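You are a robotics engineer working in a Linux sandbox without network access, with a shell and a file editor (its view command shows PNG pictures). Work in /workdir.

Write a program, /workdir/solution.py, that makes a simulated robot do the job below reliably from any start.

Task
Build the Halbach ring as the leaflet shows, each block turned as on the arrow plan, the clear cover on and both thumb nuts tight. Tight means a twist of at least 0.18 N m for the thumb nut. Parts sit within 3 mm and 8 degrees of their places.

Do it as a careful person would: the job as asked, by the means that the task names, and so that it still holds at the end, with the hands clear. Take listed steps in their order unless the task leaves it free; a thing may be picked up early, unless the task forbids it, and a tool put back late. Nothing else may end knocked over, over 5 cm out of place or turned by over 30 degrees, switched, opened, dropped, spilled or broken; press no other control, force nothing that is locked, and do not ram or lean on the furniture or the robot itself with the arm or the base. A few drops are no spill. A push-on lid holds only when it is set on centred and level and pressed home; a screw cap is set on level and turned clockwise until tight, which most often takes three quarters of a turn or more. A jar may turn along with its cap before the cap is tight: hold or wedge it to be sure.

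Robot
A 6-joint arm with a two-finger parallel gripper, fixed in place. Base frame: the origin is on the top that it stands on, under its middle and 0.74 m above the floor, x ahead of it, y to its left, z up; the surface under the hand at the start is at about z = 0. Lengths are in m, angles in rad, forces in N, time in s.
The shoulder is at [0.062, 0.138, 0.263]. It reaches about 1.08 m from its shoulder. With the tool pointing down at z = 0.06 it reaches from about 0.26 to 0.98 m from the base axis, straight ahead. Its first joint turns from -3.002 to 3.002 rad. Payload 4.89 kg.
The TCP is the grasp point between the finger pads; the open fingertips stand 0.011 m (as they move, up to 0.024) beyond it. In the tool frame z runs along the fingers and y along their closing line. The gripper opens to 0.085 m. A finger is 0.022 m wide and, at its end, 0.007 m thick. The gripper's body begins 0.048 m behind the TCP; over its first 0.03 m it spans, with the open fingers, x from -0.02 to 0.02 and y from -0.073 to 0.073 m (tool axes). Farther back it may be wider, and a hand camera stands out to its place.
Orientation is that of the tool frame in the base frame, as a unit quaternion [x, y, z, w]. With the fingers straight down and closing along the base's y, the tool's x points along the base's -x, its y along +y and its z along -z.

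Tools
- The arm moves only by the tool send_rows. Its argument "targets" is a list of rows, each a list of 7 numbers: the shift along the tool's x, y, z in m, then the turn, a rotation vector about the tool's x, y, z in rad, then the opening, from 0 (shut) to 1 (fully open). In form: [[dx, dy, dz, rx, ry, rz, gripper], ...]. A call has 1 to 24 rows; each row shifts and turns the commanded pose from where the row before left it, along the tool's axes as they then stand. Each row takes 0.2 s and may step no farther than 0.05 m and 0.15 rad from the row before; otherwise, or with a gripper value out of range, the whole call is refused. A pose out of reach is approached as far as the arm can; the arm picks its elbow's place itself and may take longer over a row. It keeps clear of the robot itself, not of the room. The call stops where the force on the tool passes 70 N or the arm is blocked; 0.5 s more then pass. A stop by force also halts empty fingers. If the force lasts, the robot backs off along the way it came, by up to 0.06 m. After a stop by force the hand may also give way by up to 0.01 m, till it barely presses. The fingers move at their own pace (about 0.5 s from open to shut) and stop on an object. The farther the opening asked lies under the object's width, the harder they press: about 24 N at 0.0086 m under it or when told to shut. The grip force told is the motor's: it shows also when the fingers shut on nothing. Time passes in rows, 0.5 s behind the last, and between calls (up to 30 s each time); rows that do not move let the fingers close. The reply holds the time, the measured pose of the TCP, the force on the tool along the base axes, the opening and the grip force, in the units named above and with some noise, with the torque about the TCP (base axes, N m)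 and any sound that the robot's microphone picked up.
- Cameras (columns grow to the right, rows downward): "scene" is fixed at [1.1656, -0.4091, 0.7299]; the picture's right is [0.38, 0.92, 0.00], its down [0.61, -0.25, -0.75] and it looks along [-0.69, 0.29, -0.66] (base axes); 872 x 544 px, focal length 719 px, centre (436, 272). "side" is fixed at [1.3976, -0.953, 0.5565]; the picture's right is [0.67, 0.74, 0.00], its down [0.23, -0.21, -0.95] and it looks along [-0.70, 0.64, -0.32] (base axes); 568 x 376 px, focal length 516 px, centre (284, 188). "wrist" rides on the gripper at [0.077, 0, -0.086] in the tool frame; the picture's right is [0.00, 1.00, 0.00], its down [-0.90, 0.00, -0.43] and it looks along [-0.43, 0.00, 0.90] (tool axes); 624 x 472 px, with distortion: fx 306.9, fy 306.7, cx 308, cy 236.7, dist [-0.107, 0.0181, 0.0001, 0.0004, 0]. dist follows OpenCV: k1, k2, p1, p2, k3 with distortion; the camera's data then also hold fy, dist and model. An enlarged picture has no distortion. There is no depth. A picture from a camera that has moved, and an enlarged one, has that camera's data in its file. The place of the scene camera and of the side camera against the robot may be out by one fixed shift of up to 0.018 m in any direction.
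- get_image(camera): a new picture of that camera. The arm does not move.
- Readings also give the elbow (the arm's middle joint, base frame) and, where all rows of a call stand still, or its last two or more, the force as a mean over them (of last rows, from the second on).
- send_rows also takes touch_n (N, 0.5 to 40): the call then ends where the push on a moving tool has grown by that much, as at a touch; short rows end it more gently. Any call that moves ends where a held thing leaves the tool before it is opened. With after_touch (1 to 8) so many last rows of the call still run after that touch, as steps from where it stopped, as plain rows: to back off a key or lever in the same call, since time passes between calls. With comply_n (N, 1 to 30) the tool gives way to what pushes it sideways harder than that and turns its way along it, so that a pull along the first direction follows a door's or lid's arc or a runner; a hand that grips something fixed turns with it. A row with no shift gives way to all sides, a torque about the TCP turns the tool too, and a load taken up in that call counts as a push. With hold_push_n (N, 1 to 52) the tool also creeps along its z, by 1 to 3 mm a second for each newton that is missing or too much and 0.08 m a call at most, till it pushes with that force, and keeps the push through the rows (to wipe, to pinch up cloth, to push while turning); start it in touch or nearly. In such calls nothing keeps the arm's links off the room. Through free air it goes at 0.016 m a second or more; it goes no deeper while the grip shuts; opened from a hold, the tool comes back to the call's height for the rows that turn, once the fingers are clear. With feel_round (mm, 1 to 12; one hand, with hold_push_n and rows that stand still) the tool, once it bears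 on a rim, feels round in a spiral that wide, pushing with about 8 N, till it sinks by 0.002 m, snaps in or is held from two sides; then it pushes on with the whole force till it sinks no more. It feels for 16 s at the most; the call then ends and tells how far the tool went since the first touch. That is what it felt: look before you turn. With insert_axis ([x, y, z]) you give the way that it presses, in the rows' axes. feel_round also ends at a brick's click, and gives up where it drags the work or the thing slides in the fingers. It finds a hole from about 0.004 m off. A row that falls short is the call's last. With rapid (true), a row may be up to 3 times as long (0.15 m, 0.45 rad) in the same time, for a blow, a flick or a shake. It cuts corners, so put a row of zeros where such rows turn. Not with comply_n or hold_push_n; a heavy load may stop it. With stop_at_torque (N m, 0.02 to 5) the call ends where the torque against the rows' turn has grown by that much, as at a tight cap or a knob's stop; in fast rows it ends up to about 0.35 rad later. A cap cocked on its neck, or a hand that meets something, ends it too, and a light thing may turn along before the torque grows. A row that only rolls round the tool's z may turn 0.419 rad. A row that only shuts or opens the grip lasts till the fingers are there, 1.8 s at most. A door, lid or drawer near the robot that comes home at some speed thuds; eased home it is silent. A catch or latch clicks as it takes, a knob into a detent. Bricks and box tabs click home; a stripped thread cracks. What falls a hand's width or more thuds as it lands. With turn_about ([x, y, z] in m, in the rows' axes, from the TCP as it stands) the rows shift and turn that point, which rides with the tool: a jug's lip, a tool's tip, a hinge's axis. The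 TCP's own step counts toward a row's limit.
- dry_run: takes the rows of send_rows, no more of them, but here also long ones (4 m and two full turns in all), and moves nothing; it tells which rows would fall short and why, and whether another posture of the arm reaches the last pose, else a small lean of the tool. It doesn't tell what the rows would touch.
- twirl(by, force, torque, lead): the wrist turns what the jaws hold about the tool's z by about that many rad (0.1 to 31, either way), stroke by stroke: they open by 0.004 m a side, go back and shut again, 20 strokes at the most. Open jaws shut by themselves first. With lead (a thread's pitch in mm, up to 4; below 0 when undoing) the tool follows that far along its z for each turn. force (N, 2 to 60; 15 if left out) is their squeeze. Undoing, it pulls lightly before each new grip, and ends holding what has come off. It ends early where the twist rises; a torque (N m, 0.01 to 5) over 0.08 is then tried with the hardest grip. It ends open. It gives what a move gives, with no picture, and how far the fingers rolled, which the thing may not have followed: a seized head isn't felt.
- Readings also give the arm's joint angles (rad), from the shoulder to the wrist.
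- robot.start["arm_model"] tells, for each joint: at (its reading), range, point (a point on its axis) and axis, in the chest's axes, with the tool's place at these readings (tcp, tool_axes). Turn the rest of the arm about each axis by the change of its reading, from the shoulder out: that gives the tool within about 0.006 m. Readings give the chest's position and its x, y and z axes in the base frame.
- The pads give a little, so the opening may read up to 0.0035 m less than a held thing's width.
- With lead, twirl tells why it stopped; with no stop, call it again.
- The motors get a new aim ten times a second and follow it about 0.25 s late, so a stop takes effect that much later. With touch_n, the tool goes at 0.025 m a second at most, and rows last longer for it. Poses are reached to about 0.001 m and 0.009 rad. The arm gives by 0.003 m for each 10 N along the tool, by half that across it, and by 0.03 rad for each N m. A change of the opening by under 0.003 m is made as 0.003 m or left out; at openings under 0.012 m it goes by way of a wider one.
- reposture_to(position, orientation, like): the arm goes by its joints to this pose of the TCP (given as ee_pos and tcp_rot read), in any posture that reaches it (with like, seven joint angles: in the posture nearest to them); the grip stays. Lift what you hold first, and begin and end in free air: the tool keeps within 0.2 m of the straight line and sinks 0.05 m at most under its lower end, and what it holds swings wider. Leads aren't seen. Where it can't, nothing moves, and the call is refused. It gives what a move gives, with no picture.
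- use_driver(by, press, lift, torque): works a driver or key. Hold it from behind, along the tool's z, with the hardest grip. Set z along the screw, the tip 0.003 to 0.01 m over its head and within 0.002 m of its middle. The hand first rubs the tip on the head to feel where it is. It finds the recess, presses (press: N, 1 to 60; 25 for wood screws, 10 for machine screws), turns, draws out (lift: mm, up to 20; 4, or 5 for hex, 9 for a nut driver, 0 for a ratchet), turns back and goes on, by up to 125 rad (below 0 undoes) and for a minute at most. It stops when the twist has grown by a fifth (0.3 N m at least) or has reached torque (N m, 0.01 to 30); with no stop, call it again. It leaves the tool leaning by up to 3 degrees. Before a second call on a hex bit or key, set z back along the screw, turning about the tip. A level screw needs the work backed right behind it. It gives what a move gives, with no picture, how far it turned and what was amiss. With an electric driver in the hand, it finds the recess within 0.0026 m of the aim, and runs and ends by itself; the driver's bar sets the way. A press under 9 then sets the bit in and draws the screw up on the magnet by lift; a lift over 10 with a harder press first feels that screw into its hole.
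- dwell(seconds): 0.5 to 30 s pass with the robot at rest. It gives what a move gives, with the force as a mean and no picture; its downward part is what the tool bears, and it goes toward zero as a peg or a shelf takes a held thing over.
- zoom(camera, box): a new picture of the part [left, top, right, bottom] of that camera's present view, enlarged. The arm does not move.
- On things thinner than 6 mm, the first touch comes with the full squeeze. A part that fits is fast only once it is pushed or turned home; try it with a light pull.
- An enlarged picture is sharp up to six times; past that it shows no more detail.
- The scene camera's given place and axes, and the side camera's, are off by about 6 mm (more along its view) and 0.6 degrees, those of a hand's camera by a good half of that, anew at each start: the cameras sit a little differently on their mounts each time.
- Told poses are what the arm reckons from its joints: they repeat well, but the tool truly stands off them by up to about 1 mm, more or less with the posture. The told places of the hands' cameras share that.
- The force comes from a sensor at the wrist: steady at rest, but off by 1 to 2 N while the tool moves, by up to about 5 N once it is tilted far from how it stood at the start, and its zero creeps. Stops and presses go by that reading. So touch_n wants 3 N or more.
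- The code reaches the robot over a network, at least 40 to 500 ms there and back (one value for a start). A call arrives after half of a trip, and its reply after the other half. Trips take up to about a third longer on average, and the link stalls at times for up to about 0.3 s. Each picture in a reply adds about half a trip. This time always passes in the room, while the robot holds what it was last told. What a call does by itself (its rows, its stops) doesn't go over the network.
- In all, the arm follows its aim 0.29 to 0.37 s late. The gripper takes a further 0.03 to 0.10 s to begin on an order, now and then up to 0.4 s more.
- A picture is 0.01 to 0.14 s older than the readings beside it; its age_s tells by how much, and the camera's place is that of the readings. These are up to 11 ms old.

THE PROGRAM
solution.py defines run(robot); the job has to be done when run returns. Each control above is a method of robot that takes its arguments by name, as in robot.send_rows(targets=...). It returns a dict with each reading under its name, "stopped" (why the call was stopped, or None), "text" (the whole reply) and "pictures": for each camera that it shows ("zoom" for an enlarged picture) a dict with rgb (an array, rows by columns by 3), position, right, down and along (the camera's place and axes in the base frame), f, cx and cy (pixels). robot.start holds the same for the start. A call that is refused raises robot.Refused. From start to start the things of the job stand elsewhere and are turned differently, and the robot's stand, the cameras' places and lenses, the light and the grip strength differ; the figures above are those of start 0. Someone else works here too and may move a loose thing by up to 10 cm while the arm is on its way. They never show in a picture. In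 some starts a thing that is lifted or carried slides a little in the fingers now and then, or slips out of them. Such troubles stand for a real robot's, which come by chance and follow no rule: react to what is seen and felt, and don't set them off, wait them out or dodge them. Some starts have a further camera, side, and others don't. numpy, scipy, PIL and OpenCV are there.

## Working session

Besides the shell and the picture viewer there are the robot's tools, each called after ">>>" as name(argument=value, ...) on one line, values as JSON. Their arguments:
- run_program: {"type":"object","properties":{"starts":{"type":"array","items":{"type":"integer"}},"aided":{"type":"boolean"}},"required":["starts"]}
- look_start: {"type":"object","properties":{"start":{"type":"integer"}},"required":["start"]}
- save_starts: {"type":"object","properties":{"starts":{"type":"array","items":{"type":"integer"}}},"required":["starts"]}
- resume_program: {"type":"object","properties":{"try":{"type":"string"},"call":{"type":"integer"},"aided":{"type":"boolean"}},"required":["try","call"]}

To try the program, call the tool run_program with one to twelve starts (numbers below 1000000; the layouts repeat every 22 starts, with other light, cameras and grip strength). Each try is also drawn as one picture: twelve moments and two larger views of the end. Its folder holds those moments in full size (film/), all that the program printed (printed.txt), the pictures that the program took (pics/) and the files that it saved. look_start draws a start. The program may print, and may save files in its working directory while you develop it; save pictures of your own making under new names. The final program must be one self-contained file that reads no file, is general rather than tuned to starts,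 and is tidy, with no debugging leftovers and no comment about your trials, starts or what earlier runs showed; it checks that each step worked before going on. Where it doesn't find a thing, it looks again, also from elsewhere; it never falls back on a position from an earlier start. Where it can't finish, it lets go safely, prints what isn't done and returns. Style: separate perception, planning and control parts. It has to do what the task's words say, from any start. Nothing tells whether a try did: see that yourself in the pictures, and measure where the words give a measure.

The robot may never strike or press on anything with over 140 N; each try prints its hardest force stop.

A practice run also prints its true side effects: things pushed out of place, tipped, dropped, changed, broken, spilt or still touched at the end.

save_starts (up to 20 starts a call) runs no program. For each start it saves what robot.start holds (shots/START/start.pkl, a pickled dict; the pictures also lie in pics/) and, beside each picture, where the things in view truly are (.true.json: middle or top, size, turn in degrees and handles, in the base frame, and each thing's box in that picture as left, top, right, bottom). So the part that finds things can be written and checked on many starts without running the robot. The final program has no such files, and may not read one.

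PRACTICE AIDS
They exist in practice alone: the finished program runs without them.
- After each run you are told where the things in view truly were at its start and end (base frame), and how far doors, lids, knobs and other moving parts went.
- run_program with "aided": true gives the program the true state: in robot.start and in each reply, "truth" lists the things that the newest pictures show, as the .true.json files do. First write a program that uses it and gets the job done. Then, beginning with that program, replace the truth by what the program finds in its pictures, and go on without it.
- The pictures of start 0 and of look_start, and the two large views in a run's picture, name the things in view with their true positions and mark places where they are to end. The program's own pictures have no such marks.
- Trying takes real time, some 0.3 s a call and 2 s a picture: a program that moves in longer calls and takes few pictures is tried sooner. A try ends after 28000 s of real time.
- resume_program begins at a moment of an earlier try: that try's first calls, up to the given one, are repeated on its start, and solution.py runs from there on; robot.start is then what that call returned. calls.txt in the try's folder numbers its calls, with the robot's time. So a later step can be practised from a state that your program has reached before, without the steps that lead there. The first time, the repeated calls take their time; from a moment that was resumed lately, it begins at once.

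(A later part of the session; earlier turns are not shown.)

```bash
        """Turns the held nut onto its stud; returns whether it then resists a light pull."""
        hand, world = self.hand, self.world
        stud = level(*(hand.pose @ hand.held.pose)[:2, 3])
        tools = stud @ level(yaw=-np.arange(1, 41) * 0.14) @ inverse(stud) @ hand.aim
        free = (world.clearance(raised(tools, 0.002), hand.held_width) > 0) & (posture(tools).roll > posture(hand.aim).roll)
        count = np.argmin(np.r_[free, False])
        hand.send(hand.rows(tools[:count]), hold_push_n=4, stop_at_torque=0.12)
        return hand.creep(raised(hand.aim, 0.005), touch=4.0)

    def tighten(self, index):
        raise SystemExit

    # ---- The whole job ----

    def recover(self):
        """Gets the hand empty and into free air, and looks at what the trouble has left."""
        hand, world = self.hand, self.world
        if hand.held is not None:
            self.set_down(rest_poses(hand.held.kind)[0][0])
            return
        spot = hand.aim[:3, 3] * (1, 1, 0)
        if hand.aim[2, 3] < CRUISE_HEIGHT:
            hand.set_gap(max(hand.opening, hand.gap + RELEASE_PLAY))
            hand.move([hand.aim @ level(z=-STANDOFF)])
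        if self.look_at(spot, 0.24, FULL_GAP):
            self.note_parts(hand.look())

    def build(self):
        world = self.world
        for kind in PART_COUNTS:
            setbacks = 0
            while world.missing(kind):
                try:
                    if setbacks:
                        self.recover()
                    self.fit(kind)
                    if kind == "block" and not world.missing(kind):
                        self.check_blocks()
                    setbacks = 0
                except Trouble as trouble:
                    print(f"Setback: {trouble}.")
                    setbacks += 1
                    if setbacks > 6:
                        raise


HOVER = {"block": 0.056, "cover": 0.03, "nut": 0.03}
ENTRY = {"block": (0.016, 0.004), "cover": (0.012, 0.003), "nut": (0.007, 0.0063)}
LEAN_ALLOWED = {"block": 0.3, "cover": 0.25, "nut": 0.1}


def standing(part):
    """The pose of a part if it stands upright on the table."""
    return level(*part.pose[:2, 3], 0, yaw_of(part.pose)) @ rest_poses(part.kind)[0][0]


def run(robot):
    job = Job(robot)
    job.false_leads = []
    try:
        job.survey()
        job.build()
    except Trouble as trouble:
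        print(f"Not done: {trouble}.")
E
cat > dev/tail.py <<'E'


# ---- development tail ----
import time as _time, pickle as _pickle, os as _os, traceback as _tb, builtins as _bi
np.set_printoptions(suppress=True, precision=2, linewidth=200)
_log = open("log.txt", "w", buffering=1)
_S = dict(n=0, pic=0, t=0, job=None)
def L(*a): _bi.print("%3d %5.0f %4.0f" % (_S["n"], _S["t"], _time.process_time()), *a, file=_log)
def print(*a): L("PRINT", *a); _bi.print(*a)
def P(T):
    if T is None: return "None"
    return "[%.1f %.1f %.1f y%.1f t%.1f]" % (*T[:3, 3] * 1000, np.degrees(yaw_of(T)), np.degrees(np.arccos(np.clip(T[2, 2], -1, 1))))
def _f(x):
    if isinstance(x, np.ndarray): return P(x) if x.shape == (4, 4) else (str(x) if x.size < 9 else "arr%s" % (x.shape,))
    if isinstance(x, Part): return x.kind + P(x.pose)
    if isinstance(x, Grasp): return "grasp" + P(x.tool) + ("" if x.rest is None else "SHIFT" + P(x.rest))
    if isinstance(x, (tuple, list)): return "(" + " ".join(map(_f, x[:9])) + ")" if not (len(x) and isinstance(x[0], np.ndarray) and len(x) > 3) else "n%d" % len(x)
    if isinstance(x, (float, np.floating)): return "%.4g" % x
    if isinstance(x, (View, Job, World, Hand)) or callable(x): return ""
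    return str(x)
def _wrap(owner, name, args=True, enter=False):
    get = (lambda: owner[name]) if isinstance(owner, dict) else (lambda: getattr(owner, name))
    fn = get()
    def w(*a, **k):
        if enter: L(">", name, *map(_f, a))
        r = fn(*a, **k)
        if not enter or r is not None: L(" ", name, *(map(_f, a) if args and not enter else ()), "->", _f(r))
        return r
    owner.__setitem__(name, w) if isinstance(owner, dict) else setattr(owner, name, w)
for _n in "calibrate find_plan find_leaflet find_base read_plan".split(): _wrap(globals(), _n, False)
for _n in "measure_loose measure_held measure_seated".split(): _wrap(globals(), _n)
for _n in "choose_grasp track_base sight_base is_seated".split(): _wrap(Job, _n)
for _n in "fit set_down recover locate_base search_parts search_base lower_onto start_thread tighten check_blocks".split(): _wrap(Job, _n, enter=True)
_wrap(Hand, "reaches", False)
_fe = fit_edges
def fit_edges(view, edges, pose, *a, **k):
    r = _fe(view, edges, pose, *a, **k)
    if len(edges) > 150 and any(edges is e for e in EDGES.values()) is False: L("    base fit", P(r[0]), "%.2f" % r[1])
    return r
_np = Job.note_parts
def _note(self, view, *a, **k):
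    _np(self, view, *a, **k); L("  map", " ".join("%s(%.0f,%.0f%s)" % (p.kind[0], *p.pose[:2, 3] * 1000, "" if p.pose[2, 2] > .95 and p.pose[2, 3] < .02 else ",z%.0f,t%.0f" % (p.pose[2, 3] * 1000, np.degrees(np.arccos(p.pose[2, 2])))) for p in self.world.loose))
Job.note_parts = _note
_look = Hand.look
def _lk(self, points=None):
    v = _look(self, points); _S["pic"] += 1
    _pickle.dump(dict(picture={k: x for k, x in v.picture.items()}, camera=v.camera, gains=self.gains, tool=v.tool, gap=self.gap, held=None if self.held is None else (self.held.kind, self.held.pose), base=_S["job"].world.base, done=set(_S["job"].world.done)), open("view%03d.pkl" % _S["n"], "wb"))
    return v
Hand.look = _lk
def _state(job):
    w, h = job.world, job.hand
    return dict(world={**w.__dict__, "loose": [p.__dict__ for p in w.loose]}, hand={**{k: v for k, v in h.__dict__.items() if k not in ("robot", "reading", "lens")}, "held": h.held and h.held.__dict__, "lens": {**h.lens, "rgb": np.zeros((472, 624, 0))}})
class _Robot:
    def __init__(s, r): s.r = r; s.start = r.start; s.Refused = r.Refused
    def __getattr__(s, name):
        def call(**k):
            if _S["job"] is not None: _pickle.dump((_S["n"], _state(_S["job"])), _states); _states.flush()
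            r = getattr(s.r, name)(**k); _S["n"] += 1; _S["t"] = r.get("t", _S["t"])
            if "ee_pos" in r:
                o = {a: b for a, b in k.items() if a not in ("targets", "insert_axis")}
                L("      ", name, len(k.get("targets", [])), o or "", np.array(r["ee_pos"]) * 1000, "q7 %.2f" % r["joint angles"][6], "F", r["ft_force"], "Tz", r["ft_torque"][2], "gap", r["finger_gap"], r["grasp_force"], (r["stopped"] or "")[:110], r.get("sound", "") or r.get("sounds", ""))
            elif name == "dry_run": L("       dry", r["text"][:150].replace("\n", " "))
            else: L("      ", name)
            return r
        return call
_states = open("states.pkl", "wb")
_init = Job.__init__
def _ji(self, robot): _init(self, robot); _S["job"] = self
Job.__init__ = _ji
def restore(robot, folder, n):
    f = open("/workdir/runs/%s/states.pkl" % folder, "rb")
    while True:
        k, st = _pickle.load(f)
        if k == n: break
    job = Job.__new__(Job); job.robot = robot; job.world = World(); job.hand = Hand.__new__(Hand); job.false_leads = []
    job.world.__dict__.update(st["world"]); job.world.loose = [Part(**p) for p in st["world"]["loose"]]
    job.hand.__dict__.update(st["hand"]); job.hand.held = st["hand"]["held"] and Part(**st["hand"]["held"]); job.hand.robot = robot; job.hand.reading = robot.start
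    _S["job"] = job; _S["n"] = n
    return job
_run = run
def run(robot):
    try: (globals().get("experiment") or _run)(_Robot(robot))
    except SystemExit: L("exit")
    except Exception: L(_tb.format_exc()); raise
E
cat > dev/build.sh <<'E'
#!/bin/bash
# usage: build.sh [dev|final] [experiment file]
cd /workdir; cat src/*.py > dev/sol.py
if [ "$1" = dev ]; then cat src/*.py dev/tail.py $2 > solution.py; fi
if [ "$1" = final ]; then cat src/*.py > solution.py; fi
E
dev/build.sh dev; python -m pyflakes solution.py 2>/dev/null | head; cd tmp && python -c "
import sys; sys.path.insert(0,'..'); import solution"; head -20 /workdir/runs/009_start13/calls.txt
```

```text
1 3.2 s send_rows
2 3.2 s zoom
3 4.6 s send_rows
4 5.8 s send_rows
5 7.1 s send_rows
6 7.2 s zoom
7 10.4 s send_rows
8 11.4 s send_rows
9 11.4 s zoom
10 12.4 s send_rows
11 13.8 s send_rows
12 18.6 s send_rows
13 20.0 s send_rows
14 20.9 s send_rows
15 23.1 s send_rows
16 24.2 s send_rows
17 25.7 s send_rows
18 25.8 s zoom
19 27.6 s send_rows
20 29.0 s send_rows
```

>>> run_program(starts=[13], aided=true)

```text
start 13: the program ran to its end; ended at 344 s after 262 calls; force stops 1, the hardest at 75 N; side effects: ring nut0 is still touched; picture: runs/013_start13/film.png
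truly, at the start (base frame, m): ring base middle [0.433, -0.252, 0.029], turned 31.0 degrees; arrow block middle [0.544, -0.117, 0.016], turned 14.0 degrees; arrow block middle [0.241, -0.044, 0.016], turned 81.0 degrees; arrow block middle [0.516, -0.068, 0.016], turned -90.0 degrees; arrow block middle [0.497, 0.056, 0.016], turned -75.0 degrees; arrow block middle [0.335, 0.035, 0.016], turned 118.0 degrees; arrow block middle [0.36, 0.083, 0.016], turned -67.0 degrees; arrow block middle [0.574, -0.038, 0.016], turned -75.0 degrees; arrow block middle [0.248, -0.107, 0.016], turned 95.0 degrees; clear cover middle [0.758, -0.408, 0.014], turned -57.0 degrees; thumb nut middle [0.508, -0.414, 0.008], turned -105.0 degrees; thumb nut middle [0.68, -0.135, 0.008], turned 125.0 degrees
truly, at the end (base frame, m): ring base middle [0.433, -0.252, 0.029], turned 31.0 degrees; arrow block middle [0.414, -0.298, 0.03], turned -60.0 degrees; arrow block middle [0.399, -0.195, 0.03], turned 31.0 degrees; arrow block middle [0.373, -0.23, 0.03], turned 121.0 degrees; arrow block middle [0.476, -0.215, 0.03], turned -149.0 degrees; arrow block middle [0.482, -0.257, 0.03], turned 121.0 degrees; arrow block middle [0.379, -0.272, 0.03], turned -149.0 degrees; arrow block middle [0.441, -0.19, 0.03], turned -59.0 degrees; arrow block middle [0.456, -0.291, 0.03], turned 30.0 degrees; clear cover middle [0.427, -0.243, 0.06], turned -149.0 degrees; thumb nut middle [0.508, -0.195, 0.064], turned 76.0 degrees; thumb nut middle [0.68, -0.135, 0.008], turned 125.0 degrees; arrow plan middle [0.572, 0.177, 0.133], turned -44.0 degrees; leaflet middle [0.897, -0.115, 0.133], turned -45.0 degrees
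Setback: the fingers closed to 0.008 m, which is not the block's width.
Setback: a move was stopped: stopped in row 20: the force on the tool passed its limit at 75 N (the readings are from after the stop); the commanded pose is now the measured one.
```

```bash
cd /workdir; ls; ls runs; wc -l src/*; cat dev/build.sh; cat dev/tail.py
```

```text
dev
pics
runs
shots
solution.py
src
start0
tmp
002_start0
003_start13
004_start13
005_start13
006_start13
007_start13
008_start13
009_start13
010_start13
011_start0
011_start14
011_start16
011_start2
011_start3
011_start6
013_start13
  181 src/a_head.py
  617 src/b_see.py
  415 src/c_plan.py
  643 src/d_control.py
 1856 total
#!/bin/bash
# usage: build.sh [dev|final] [experiment file]
cd /workdir; cat src/*.py > dev/sol.py
if [ "$1" = dev ]; then cat src/*.py dev/tail.py $2 > solution.py; fi
if [ "$1" = final ]; then cat src/*.py > solution.py; fi


# ---- development tail ----
import time as _time, pickle as _pickle, os as _os, traceback as _tb, builtins as _bi
np.set_printoptions(suppress=True, precision=2, linewidth=200)
_log = open("log.txt", "w", buffering=1)
_S = dict(n=0, pic=0, t=0, job=None)
def L(*a): _bi.print("%3d %5.0f %4.0f" % (_S["n"], _S["t"], _time.process_time()), *a, file=_log)
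def print(*a): L("PRINT", *a); _bi.print(*a)
def P(T):
    if T is None: return "None"
    return "[%.1f %.1f %.1f y%.1f t%.1f]" % (*T[:3, 3] * 1000, np.degrees(yaw_of(T)), np.degrees(np.arccos(np.clip(T[2, 2], -1, 1))))
def _f(x):
    if isinstance(x, np.ndarray): return P(x) if x.shape == (4, 4) else (str(x) if x.size < 9 else "arr%s" % (x.shape,))
    if isinstance(x, Part): return x.kind + P(x.pose)
    if isinstance(x, Grasp): return "grasp" + P(x.tool) + ("" if x.rest is None else "SHIFT" + P(x.rest))
    if isinstance(x, (tuple, list)): return "(" + " ".join(map(_f, x[:9])) + ")" if not (len(x) and isinstance(x[0], np.ndarray) and len(x) > 3) else "n%d" % len(x)
    if isinstance(x, (float, np.floating)): return "%.4g" % x
    if isinstance(x, (View, Job, World, Hand)) or callable(x): return ""
    return str(x)
def _wrap(owner, name, args=True, enter=False):
    get = (lambda: owner[name]) if isinstance(owner, dict) else (lambda: getattr(owner, name))
    fn = get()
    def w(*a, **k):
        if enter: L(">", name, *map(_f, a))
        r = fn(*a, **k)
        if not enter or r is not None: L(" ", name, *(map(_f, a) if args and not enter else ()), "->", _f(r))
        return r
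    owner.__setitem__(name, w) if isinstance(owner, dict) else setattr(owner, name, w)
for _n in "calibrate find_plan find_leaflet find_base read_plan".split(): _wrap(globals(), _n, False)
for _n in "measure_loose measure_held measure_seated".split(): _wrap(globals(), _n)
for _n in "choose_grasp track_base sight_base is_seated".split(): _wrap(Job, _n)
for _n in "fit set_down recover locate_base search_parts search_base lower_onto start_thread tighten check_blocks".split(): _wrap(Job, _n, enter=True)
_wrap(Hand, "reaches", False)
_fe = fit_edges
def fit_edges(view, edges, pose, *a, **k):
    r = _fe(view, edges, pose, *a, **k)
    if len(edges) > 150 and any(edges is e for e in EDGES.values()) is False: L("    base fit", P(r[0]), "%.2f" % r[1])
    return r
_np = Job.note_parts
def _note(self, view, *a, **k):
    _np(self, view, *a, **k); L("  map", " ".join("%s(%.0f,%.0f%s)" % (p.kind[0], *p.pose[:2, 3] * 1000, "" if p.pose[2, 2] > .95 and p.pose[2, 3] < .02 else ",z%.0f,t%.0f" % (p.pose[2, 3] * 1000, np.degrees(np.arccos(p.pose[2, 2])))) for p in self.world.loose))
Job.note_parts = _note
_look = Hand.look
def _lk(self, points=None):
    v = _look(self, points); _S["pic"] += 1
    _pickle.dump(dict(picture={k: x for k, x in v.picture.items()}, camera=v.camera, gains=self.gains, tool=v.tool, gap=self.gap, held=None if self.held is None else (self.held.kind, self.held.pose), base=_S["job"].world.base, done=set(_S["job"].world.done)), open("view%03d.pkl" % _S["n"], "wb"))
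    return v
Hand.look = _lk
def _state(job):
    w, h = job.world, job.hand
    return dict(world={**w.__dict__, "loose": [p.__dict__ for p in w.loose]}, hand={**{k: v for k, v in h.__dict__.items() if k not in ("robot", "reading", "lens")}, "held": h.held and h.held.__dict__, "lens": {**h.lens, "rgb": np.zeros((472, 624, 0))}})
class _Robot:
    def __init__(s, r): s.r = r; s.start = r.start; s.Refused = r.Refused
    def __getattr__(s, name):
        def call(**k):
            if _S["job"] is not None: _pickle.dump((_S["n"], _state(_S["job"])), _states); _states.flush()
            r = getattr(s.r, name)(**k); _S["n"] += 1; _S["t"] = r.get("t", _S["t"])
            if "ee_pos" in r:
                o = {a: b for a, b in k.items() if a not in ("targets", "insert_axis")}
                L("      ", name, len(k.get("targets", [])), o or "", np.array(r["ee_pos"]) * 1000, "q7 %.2f" % r["joint angles"][6], "F", r["ft_force"], "Tz", r["ft_torque"][2], "gap", r["finger_gap"], r["grasp_force"], (r["stopped"] or "")[:110], r.get("sound", "") or r.get("sounds", ""))
            elif name == "dry_run": L("       dry", r["text"][:150].replace("\n", " "))
            else: L("      ", name)
            return r
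        return call
_states = open("states.pkl", "wb")
_init = Job.__init__
def _ji(self, robot): _init(self, robot); _S["job"] = self
Job.__init__ = _ji
def restore(robot, folder, n):
    f = open("/workdir/runs/%s/states.pkl" % folder, "rb")
    while True:
        k, st = _pickle.load(f)
        if k == n: break
    job = Job.__new__(Job); job.robot = robot; job.world = World(); job.hand = Hand.__new__(Hand); job.false_leads = []
    job.world.__dict__.update(st["world"]); job.world.loose = [Part(**p) for p in st["world"]["loose"]]
    job.hand.__dict__.update(st["hand"]); job.hand.held = st["hand"]["held"] and Part(**st["hand"]["held"]); job.hand.robot = robot; job.hand.reading = robot.start
    _S["job"] = job; _S["n"] = n
    return job
_run = run
def run(robot):
    try: (globals().get("experiment") or _run)(_Robot(robot))
    except SystemExit: L("exit")
    except Exception: L(_tb.format_exc()); raise
```

```bash
cd /workdir; cat src/a_head.py; cat src/d_control.py | head -420
```

```text
"""Builds the Halbach ring: eight arrow blocks, the clear cover and two thumb nuts.

The file has four parts: measures and geometry, perception, planning and control.
Poses are 4 x 4 matrices in the robot's base frame; lengths are in metres.
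"""
import itertools
from dataclasses import dataclass
from functools import cached_property

import cv2
import numpy as np
from scipy.optimize import least_squares
from scipy.spatial import Delaunay
from scipy.spatial.transform import Rotation

# ======================================================================================
# Measures and geometry
# ======================================================================================

PART_COUNTS = {"block": 8, "cover": 1, "nut": 2}
TIGHT_TORQUE = 0.18

# The ring base. Its frame lies on the table under the ring, with y away from the stripe.
PLATE_MIDDLE, PLATE_HALF, PLATE_TOP = (0.0, -0.010), (0.112, 0.098), 0.014
STRIPE_MIDDLE, STRIPE_HALF = (0.0, -0.0953), (0.100, 0.0095)
RING_RADIUS, RING_BORE, RING_TOP = 0.080, 0.016, 0.030
POCKET_ANGLES = np.arange(8) * np.pi / 4
POCKETS = 0.056 * np.c_[np.cos(POCKET_ANGLES), np.sin(POCKET_ANGLES)]
POCKET_HALF = 0.0105
POSTS = np.array([[-0.094, 0.0], [0.094, 0.0]])
POST_RADIUS, POST_TOP, STUD_TOP = 0.008, 0.046, 0.058

# A block's and a nut's frame lie in their middle; a block's arrow points along its x.
BLOCK_HALF = np.array([0.010, 0.010, 0.016])
ARROW = np.array([[8, 0], [0, 6.6], [0, 2.7], [-8, 2.7], [-8, -2.7], [0, -2.7], [0, -6.6]]) / 1000
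NUT_RADIUS, NUT_BORE, NUT_HALF = 0.013, 0.0035, 0.008
THREAD_PITCH = 0.001

# The cover's frame lies in the middle of its underside, with its holes on x.
COVER_RADIUS, COVER_EAR, COVER_HOLE, COVER_THICK = 0.075, 0.014, 0.004, 0.005
HUB_RADIUS, HUB_BORE, HUB_TOP = 0.022, 0.015, 0.028

# A board's frame lies in the middle of its foot, with x to the reader's right.
BOARD_SLOPE, BOARD_LENGTH = np.radians(60), 0.303
PLAN_HALF, LEAFLET_HALF = 0.150, 0.210
PLAN_DISC, PLAN_DISC_RADIUS, PLAN_SQUARE_RADIUS = (0.0, 0.152), 0.116, 0.0845
PLAN_STRIPE_MIDDLE, PLAN_STRIPE_HALF = (0.0, 0.019), (0.1325, 0.0125)

X, Y, Z = np.eye(3)


def rigid(shift=(0, 0, 0), turn=(0, 0, 0)):
    """Pose or stack of poses from shifts and rotation vectors."""
    shift, turn = np.broadcast_arrays(np.asarray(shift, float), np.asarray(turn, float))
    out = np.zeros(shift.shape[:-1] + (4, 4))
    out[..., :3, :3] = Rotation.from_rotvec(turn.reshape(-1, 3).copy()).as_matrix().reshape(*shift.shape, 3)
    out[..., :3, 3] = shift
    out[..., 3, 3] = 1
    return out


def level(x=0.0, y=0.0, z=0.0, yaw=0.0):
    """Pose or stack of poses that are turned about the vertical only."""
    x, y, z, yaw = np.broadcast_arrays(x, y, z, yaw)
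    return rigid(np.stack([x, y, z], -1), yaw[..., None] * Z)


def frame(x_axis, y_axis, z_axis, origin):
    out = np.eye(4)
    out[:3] = np.column_stack([x_axis, y_axis, z_axis, origin])
    return out


def inverse(pose):
    return np.linalg.inv(pose)


def carry(pose, points):
    """Takes points from the frame of a pose, or of each pose in a stack, to the outer frame."""
    return points @ np.swapaxes(pose[..., :3, :3], -1, -2) + pose[..., None, :3, 3]


def nudged(pose, change, axes=np.eye(3)):
    """Shifts and turns a pose about its own origin; the changes are given along the axes."""
    change = np.asarray(change, float)
    out = rigid(turn=change[..., 3:] @ axes.T) @ pose
    out[..., :3, 3] = pose[:3, 3] + change[..., :3] @ axes.T
    return out


def raised(pose, height):
    return level(z=height) @ pose


def yaw_of(pose):
    return np.arctan2(pose[1, 0], pose[0, 0])


def tilt_of(pose):
    """Angle between a pose's z axis and the vertical, up or down."""
    return np.arccos(np.clip(abs(pose[..., 2, 2]), 0, 1))


def turn_of(pose):
    return Rotation.from_matrix(pose[:3, :3]).as_rotvec()


def apart(first, second):
    """Distance and angle between two poses."""
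    step = inverse(first) @ second
    return np.linalg.norm(step[:3, 3]), np.linalg.norm(turn_of(step))


def across(first, second):
    """Horizontal distance between two poses."""
    return np.linalg.norm(first[..., :2, 3] - second[..., :2, 3], axis=-1)


def wrapped(angle):
    return (angle + np.pi) % (2 * np.pi) - np.pi


def unit(vectors):
    return vectors / np.maximum(np.linalg.norm(vectors, axis=-1, keepdims=True), 1e-12)


def grid(*axes):
    return np.array(list(itertools.product(*axes)), float)


def circle(middle, radius, z=0.0, count=32):
    angles = (np.arange(count) + 0.5) * 2 * np.pi / count
    return np.c_[middle[0] + radius * np.cos(angles), middle[1] + radius * np.sin(angles), np.full(count, z)]


def rectangle(middle, half, z=0.0):
    corners = np.array([[-1, -1], [1, -1], [1, 1], [-1, 1]]) * half + middle
    return np.c_[corners, np.full(4, z)]


def patch(middle, half, z=0.0, counts=(8, 8)):
    """Points spread evenly over a rectangle."""
    spans = [m + h * ((2 * np.arange(n) + 1) / n - 1) for m, h, n in zip(middle, half, counts)]
    return grid(*spans, [z])


def cover_outline(count=48):
    """Points round the cover's underside and the outward direction at each."""
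    side = np.arccos((COVER_RADIUS - COVER_EAR) / POSTS[1, 0])
    ear = np.linspace(-side, side, 12)
    belly = np.linspace(side, np.pi - side, 24)
    half = np.r_[POSTS[1] + COVER_EAR * np.c_[np.cos(ear), np.sin(ear)], COVER_RADIUS * np.c_[np.cos(belly), np.sin(belly)]]
    loop = np.r_[half, -half, half[:1]]
    run = np.r_[0, np.cumsum(np.linalg.norm(np.diff(loop, axis=0), axis=1))]
    at = np.arange(count) * run[-1] / count
    points = np.c_[np.interp(at, run, loop[:, 0]), np.interp(at, run, loop[:, 1]), np.zeros(count)]
    return points, np.cross(unit(np.roll(points, -1, 0) - np.roll(points, 1, 0)), Z)


def board_face(board):
    """Frame on a board's printed face: x across, y up the slope, z out of the paper."""
    return board @ rigid(turn=BOARD_SLOPE * X)


def ground_height(base, points):
    """Height of the table, the plate or the ring under each point."""
    if base is None:
        return np.zeros(points.shape[:-1])
    local = (points - base[:3, 3]) @ base[:3, :2]
    on_plate = (abs(local - PLATE_MIDDLE) < PLATE_HALF).all(-1)
    return np.where(np.linalg.norm(local, axis=-1) < RING_RADIUS, RING_TOP, on_plate * PLATE_TOP)


@dataclass(eq=False)
class Part:
    """A block, nut or cover that was seen; `range` is how far away the camera was."""
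    kind: str
    pose: np.ndarray
    range: float = 0.0


# ======================================================================================
# Control
# ======================================================================================

class Trouble(Exception):
    """A step did not work; the message tells what was seen or felt."""


class Hand:
    """The arm, the gripper and the hand camera, in terms of poses."""

    def __init__(self, robot):
        self.robot = robot
        self.reading = robot.start
        self.aim = self.pose
        self.opening = min(self.gap, FULL_GAP)
        self.lens = robot.start["pictures"]["wrist"]
        self.told_mount = self.mount = inverse(self.pose) @ told_camera(self.lens)
        self.gains = 1.0
        self.held = None
        self.held_width = 0.0

    @property
    def pose(self):
        return rigid(self.reading["ee_pos"], Rotation.from_quat(self.reading["tcp_rot"]).as_rotvec())

    @property
    def gap(self):
        return self.reading["finger_gap"]

    @property
    def twist(self):
        """The torque on the tool about the vertical; it rises as a nut resists being tightened."""
        return self.reading["ft_torque"][2]

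    def rows(self, poses, longest=0.048):
        rows, last = [], self.aim
        for pose in poses:
            step = inverse(last) @ pose
            shift, turn = step[:3, 3], turn_of(step)
            count = int(np.ceil(max(np.linalg.norm(shift) / longest, np.linalg.norm(turn) / 0.148, 0.5)))
            for done in np.arange(count) / count:
                rows.append([*(shift @ rigid(turn=done * turn)[:3, :3] / count), *(turn / count)])
            last = pose
        return rows

    def send(self, rows, **options):
        """Runs rows and keeps track of the commanded pose; returns why they were stopped, if they were."""
        stopped = None
        for first in range(0, len(rows), 24):
            batch = rows[first:first + 24]
            targets = [[*map(float, row), float(np.clip(self.opening / FULL_GAP, 0, 1))] for row in batch]
            self.reading = self.robot.send_rows(targets=targets, **options)
            stopped = self.reading["stopped"]
            for row in batch:
                self.aim = self.aim @ rigid(row[:3], row[3:])
            miss = inverse(self.aim) @ self.pose
            trust = 1.0 if stopped or "hold_push_n" in options else 0.2
            self.aim = self.aim @ rigid(trust * miss[:3, 3], trust * turn_of(miss))
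            if self.held is not None and self.gap < self.held_width - 0.006:
                kind, self.held = self.held.kind, None
                raise Trouble(f"the {kind} slipped out of the fingers")
            if stopped:
                break
        return stopped

    def move(self, poses):
        stopped = self.send(self.rows(poses))
        if stopped:
            raise Trouble(f"a move was stopped: {stopped}")

    def move_exactly(self, goal):
        self.move([goal])
        if np.linalg.norm((self.pose - goal)[:2, 3]) > 0.0007:
            self.move([goal @ inverse(self.pose) @ self.aim])

    def creep(self, goal, touch=4.0):
        """Moves slowly towards a pose; returns whether something was touched on the way."""
        return bool(self.send(self.rows([goal], longest=0.004), touch_n=touch))

    def feel(self, radius, push):
        """Feels round for a hole below the held part and presses the part in."""
        self.send([np.zeros(6)] * 5, hold_push_n=push, feel_round=radius, insert_axis=(-self.aim[2, :3]).tolist())

    def roll(self, angle, step, **options):
        count = int(np.ceil(abs(angle) / step))
        return self.send([np.r_[np.zeros(5), angle / count]] * count, **options)

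    def set_gap(self, gap):
        self.opening = gap
        self.send([np.zeros(6)])

    def squeeze(self, width):
        """Closes hard on something; returns whether the fingers stopped at its width."""
        self.set_gap(width - 0.011)
        return -0.004 < self.gap - width < 0.003

    def reaches(self, poses):
        """Whether the robot's own check lets the tool go through the poses."""
        steps = inverse(np.array([self.aim, *poses[:-1]])) @ poses
        rows = [[*map(float, step[:3, 3]), *map(float, turn_of(step)), min(self.opening / FULL_GAP, 1.0)] for step in steps]
        return "fall short" not in self.robot.dry_run(targets=rows)["text"]

    def balls(self):
        """Balls round the fingers and a small held part, in the base frame."""
        balls = hand_balls(self.gap)
        if self.held is not None and self.held.kind != "cover":
            balls = np.r_[balls, [[*self.held.pose[:3, 3], 0.02]]]
        return np.c_[carry(self.pose, balls[:, :3]), balls[:, 3]]

    def look(self, points=None):
        """A picture from the hand camera: all that it sees, or enlarged round some points."""
        size = np.array(self.lens["rgb"].shape[1::-1])
        box = np.r_[0, 0, size]
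        if points is not None:
            local = carry(inverse(self.pose @ self.mount), points)
            flat = np.clip(local[:, :2] / np.maximum(local[:, 2:], 1e-3), -1.3, 1.3)
            square = (flat ** 2).sum(1, keepdims=True)
            k1, k2 = self.lens.get("dist", (0, 0))[:2]
            pixels = flat * (1 + k1 * square + k2 * square ** 2) * self.lens["f"] + (self.lens["cx"], self.lens["cy"])
            half = size * np.clip((np.ptp(pixels, axis=0) / size).max(), 1 / 6, 1) / 2
            middle = np.clip((pixels.min(0) + pixels.max(0)) / 2, half, size - half)
            box = np.r_[middle - half, middle + half]
        picture = self.robot.zoom(camera="wrist", box=np.rint(box).astype(int).tolist())["pictures"]["zoom"]
        tool = told_camera(picture) @ inverse(self.told_mount)
        tool[:3, 3] = self.reading["ee_pos"]
        return View(picture, tool @ self.mount, self.gains, tool)


def around(pose, radius):
    """Points that frame a ball round a pose."""
    return pose[:3, 3] + radius * np.r_[np.eye(3), -np.eye(3), unit(grid(*[(-1, 1)] * 3))]


class Job:
    """Surveys the bench, then fits and checks one part after the other."""

    def __init__(self, robot):
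        self.robot = robot
        self.hand = Hand(robot)
        self.world = World()

    # ---- Moving about ----

    def route_to(self, goal, gap=None):
        """The rows' poses on a clear way to a goal, with a pause at each corner, or None."""
        hand = self.hand
        legs = plan_route(self.world, hand.aim, goal, max(gap or 0, hand.gap), hand.held)
        if legs is None:
            return None
        poses, last = [], hand.aim
        for leg in legs:
            if max(apart(last, leg[-1])) > 0.001:
                poses += [*leg[(len(leg) + 1) % 2::2], leg[-1]]
                last = leg[-1]
        return poses[:-1] or [goal]

    def travel(self, goal, gap=None):
        poses = self.route_to(goal, gap)
        if poses is None:
            raise Trouble("there is no clear way for the arm")
        self.hand.opening = gap or self.hand.opening
        self.hand.move(poses)

    def look_at(self, point, height, gap=None):
        """Goes where the hand camera sees a point; returns whether there is such a place."""
        tool = plan_look(self.world, self.hand.aim, point, height, gap or self.hand.gap)
        if tool is None or self.route_to(tool, gap) is None:
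            return False
        self.travel(tool, gap)
        return True

    def sweep_bench(self, middle):
        """Pictures from above of one stretch of the bench after the other, outwards from a point."""
        spots = grid(*[np.arange(-2, 3) * 0.26] * 2, [0]) + (*middle[:2], 0)
        spots = spots[self.within(spots)]
        for spot in sorted(spots, key=lambda spot: np.linalg.norm(spot[:2] - middle[:2])):
            if self.look_at(spot, SURVEY_HEIGHT, FULL_GAP):
                yield self.hand.look()

    def fixed_views(self):
        for name in self.robot.start["pictures"]:
            if name != "wrist":
                picture = self.robot.get_image(camera=name)["pictures"][name]
                yield View(picture, told_camera(picture))

    def within(self, points):
        """Whether places belong to the part of the bench on which the job is done."""
        near = np.linalg.norm(points[..., :2] - ARM_AXIS, axis=-1) < 1.05
        if self.world.base is not None:
            near &= np.linalg.norm(points[..., :2] - self.world.base[:2, 3], axis=-1) < 0.7
        return near & (np.linalg.norm(points[..., :2] - ARM_AXIS, axis=-1) > 0.11)

    # ---- Survey ----

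    def survey(self):
        """Finds the base and the boards, calibrates the hand camera, reads the plan and maps the parts."""
        hand, world = self.hand, self.world
        hand.opening = FULL_GAP
        hand.move([raised(hand.aim, max(SURVEY_HEIGHT - hand.aim[2, 3], 0))])
        self.note_boards(list(self.fixed_views()), find_base_too=True)
        if world.base is None:
            self.search_base()
        for _ in range(3):
            views = self.calibrate_camera()
            if views:
                break
        else:
            raise Trouble("the hand camera could not be calibrated on the base")
        self.inspect_boards(views)
        world.known_ground = list(carry(world.base, rectangle(PLATE_MIDDLE, PLATE_HALF))[:, :2])
        for view in views:
            self.note_parts(view)
        world.known_ground += [part.pose[:2, 3] for part in world.loose]

    def note_boards(self, views, find_base_too=False):
        """Takes each board from the view that shows it best; returns the boards that no view showed well."""
        world, unsure = self.world, []
        for name, finder in (("plan", find_plan), ("leaflet", find_leaflet)):
            rating, pose = max((finder(view) for view in views), key=lambda found: found[0], default=(0, None))
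            if rating > 0.7:
                world.boards[name] = pose
            if rating < 0.8:
                unsure.append(name)
        if find_base_too:
            rating, pose = max((find_base(view, world.board_list()) for view in views), key=lambda found: found[0], default=(0, None))
            world.base = pose if rating > 0.6 else None
        return unsure

    def search_base(self):
        """Looks for the base from above, first where it was last and then over the whole bench."""
        world = self.world
        for view in self.sweep_bench((self.hand.aim if world.base is None else world.base)[:3, 3]):
            if not world.boards:
                self.note_boards([view])
            rating, pose = find_base(view, world.board_list())
            if rating > 0.45 and fit_edges(view, base_edges([]), pose, ANYHOW, 0.004)[1] > 0.4:
                world.base = pose
                return
        raise Trouble("the ring base was not found")

    def sight_base(self, view):
        """The base's pose in the camera's frame, trusting nothing of the camera's place, or None."""
        rating, pose = find_base(view, self.world.board_list())
        if rating < 0.6:
            return None
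        pose, share = fit_edges(view, base_edges(range(8)), pose, (0.01, 0.01, 0.01, 0.015, 0.015, 0.03), 0.005,
                                hidden=view.behind(self.hand.balls()))
        self.world.base = level(*pose[:2, 3], 0, yaw_of(pose))
        return inverse(view.camera) @ pose if share > 0.5 else None

    def calibrate_camera(self):
        """Views the base from all round at two heights; returns the high views, or none if they disagree."""
        hand, world = self.hand, self.world
        high_rolls = np.array([-2.3, -0.8, 0.8, 2.3]) * (1 if posture(hand.aim).roll < 0 else -1)
        stations = [(SURVEY_HEIGHT, roll) for roll in high_rolls] + [(0.15, roll) for roll in high_rolls[-1] * np.array([0.9, 0, -0.9])]
        sightings, high_views = [], []
        for height, roll in stations:
            if height < SURVEY_HEIGHT and len(high_views) == len(sightings):
                self.note_boards(high_views)
            tool = level(*world.base[:2, 3], height) @ DOWN
            tool = tool @ level(yaw=roll - posture(tool).roll) @ level(-0.02)
            if world.clearance(tool, FULL_GAP) < 0.01 or self.route_to(tool) is None:
                continue
            self.travel(tool)
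            view = hand.look()
            seen = self.sight_base(view)
            if seen is not None:
                sightings.append((view.tool, seen))
                high_views += [view] * (height == SURVEY_HEIGHT)
        if len(sightings) < 4:
            self.search_base()
            return []
        mount, base, misfit = calibrate(sightings, hand.told_mount, world.base)
        if misfit > 0.004:
            return []
        hand.mount, world.base = mount, base
        views = [View(view.picture, view.tool @ mount) for view in high_views]
        hand.gains = np.median([grey_gains(view, base) for view in views], axis=0)
        return [View(view.picture, view.camera, hand.gains) for view in views]

    def inspect_boards(self, views):
        """Makes sure of both boards, going to look at them if need be, and reads the arrows off the plan."""
        world = self.world

        def read(some_views):
            for view in some_views:
                rating, plan = find_plan(view)
                arrows, plainness = read_plan(view, plan) if rating > 0.7 else (None, 0)
                if plainness > 0.4:
                    world.arrows = arrows
                    return

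        unsure = self.note_boards(views)
        read(views)
        for name in ("plan", "leaflet"):
            wanted = name in unsure or name == "plan" and world.arrows is None
            if wanted and name in world.boards and self.look_at(carry(board_face(world.boards[name]), Y[None] * 0.13)[0], SURVEY_HEIGHT):
                view = self.hand.look()
                self.note_boards([view])
                read([view])
        if world.arrows is None:
            read(self.fixed_views())
        if world.arrows is None or len(world.boards) < 2:
            for view in self.sweep_bench(world.base[:3, 3]):
                self.note_boards([view])
                read([view])
                if world.arrows is not None and len(world.boards) == 2:
                    break
        if world.arrows is None:
            raise Trouble("the arrow plan could not be read")

    # ---- Keeping the map up to date ----

    def note_parts(self, view, near=None, radius=0.15):
        """Adds the loose parts that a view shows, all or those near a pose, and drops those that are gone."""
        world = self.world

        def within(points):
            close = True if near is None else np.linalg.norm(points[..., :2] - near[:2, 3], axis=-1) < radius
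            return self.within(points) & close

        found = []
        built = world.built()
        if self.hand.held is not None:
            built.append(Part(self.hand.held.kind, self.hand.pose @ self.hand.held.pose))
        for kind in ("block", "nut"):
            if world.missing(kind):
                found += find_solids(view, kind, world.base, world.board_list(), built, within)
        if not any(part.kind == "cover" for part in built):
            found += filter(None, [find_cover(view, world.base, world.board_list(), within)])
        for part in list(world.loose):
            spot = part.pose[:3, 3]
            bare = view.read(view.pale, around(part.pose, 0.004)).min() > 0.7 and not behind_board(view, world.board_list(), spot)
            if part.kind != "cover" and bare and within(spot) and part.range > 0:
                world.loose.remove(part)
        for part in found:
            same = [old for old in world.loose if old.kind == part.kind and across(old.pose, part.pose) < (1 if part.kind == "cover" else 0.02)]
            if all(old.range > part.range or across(old.pose, part.pose) > 0.012 for old in same):
                world.loose = [old for old in world.loose if old not in same] + [part]

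    def track_base(self, view):
        """Measures the base in a view; returns whether it showed where it was expected."""
        world = self.world
        blocks = [[*(part.pose[:3, 3] + 0.008 * Z), 0.014] for part in world.built() if part.kind != "cover"]
        hidden = view.behind([*self.hand.balls(), *np.reshape(blocks, (-1, 4))])
        pose, share = fit_edges(view, base_edges(world.missing("block")), world.base,
                                (0.002, 0.002, 0.0002, 0.001, 0.001, 0.015), 0.003, hidden=hidden)
        if share > 0.5:
            world.base = level(*pose[:2, 3], 0, yaw_of(pose))
        return share > 0.5

    def locate_base(self):
        """A view of the whole base, in which its place was measured anew."""
        world = self.world
        for height in (0.17, 0.24, SURVEY_HEIGHT, None):
            if height is None:
                self.search_base()
            if not self.look_at(world.base[:3, 3] + RING_TOP * Z, height or 0.2):
                continue
            view = self.hand.look()
            if self.track_base(view):
                return view
            rating, pose = find_base(view, world.board_list())
            if rating > 0.45:
                world.base = pose
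                if self.track_base(view):
                    return view
        raise Trouble("the ring base could not be measured")

    def search_parts(self, kind):
        """Looks for a loose part with the fixed cameras, and failing that all over the bench."""
        for view in itertools.chain(self.fixed_views(), self.sweep_bench(self.world.base[:3, 3])):
            if view.tool is None:
                rating, seen = find_base(view, self.world.board_list())
                if rating < 0.6 or across(seen, self.world.base) > 0.08:
                    continue
                view = View(view.picture, self.world.base @ inverse(seen) @ view.camera, grey_gains(view, seen))
            self.note_parts(view)
            self.world.loose = [part for part in self.world.loose
                                if view.tool is not None or all(across(part.pose, miss) > 0.03 for miss in self.false_leads)]
            if any(part.kind == kind for part in self.world.loose):
                return
        raise Trouble(f"no loose {kind} was found")

    # ---- Taking and setting down ----

    def choose_part(self, kind):
        """The next part to take: one that lies on the base, else the nearest that is easy to take."""
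        world, start = self.world, self.hand.aim
        if not any(part.kind == kind for part in world.loose):
            self.search_parts(kind)
        return min((part for part in world.loose if part.kind == kind), key=lambda part: (
            not world.on_base(part), not direct_grasps(world, start, part), part.range > 0.7, across(part.pose, start)))

    def choose_grasp(self, part):
        """The best grasp on a part that the arm can get to, and the way there."""
        world, hand = self.world, self.hand
        for planner in (direct_grasps, shifting_grasps):
            for grasp in planner(world, hand.aim, part)[:20]:
                poses = self.route_to(grasp.hover, grasp.gap)
                if poses is None:
                    continue
                arm = posture(np.array([*poses, grasp.tool]))
                at_ease = arm.wrist_radius.min() > 0.24 and arm.stretch.max() < 0.79
                if at_ease or hand.reaches([*poses[::-max(1, len(poses) // 10)][::-1], grasp.tool]):
                    return grasp, poses
        raise Trouble(f"there is no way to grasp the {part.kind} at {np.round(part.pose[:2, 3], 2)}")

    def inspect(self, part):
        """Looks at a part from where the hand is; returns it as measured now, or None if it is gone."""
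        world = self.world
        view = self.hand.look()
        world.loose.remove(part)
        self.note_parts(view, part.pose)
        near = [other for other in world.loose if other.kind == part.kind and across(other.pose, part.pose) < 0.03]
        if not near:
            self.false_leads.append(part.pose)
            return None
        rough = min(near, key=lambda other: across(other.pose, part.pose))
```

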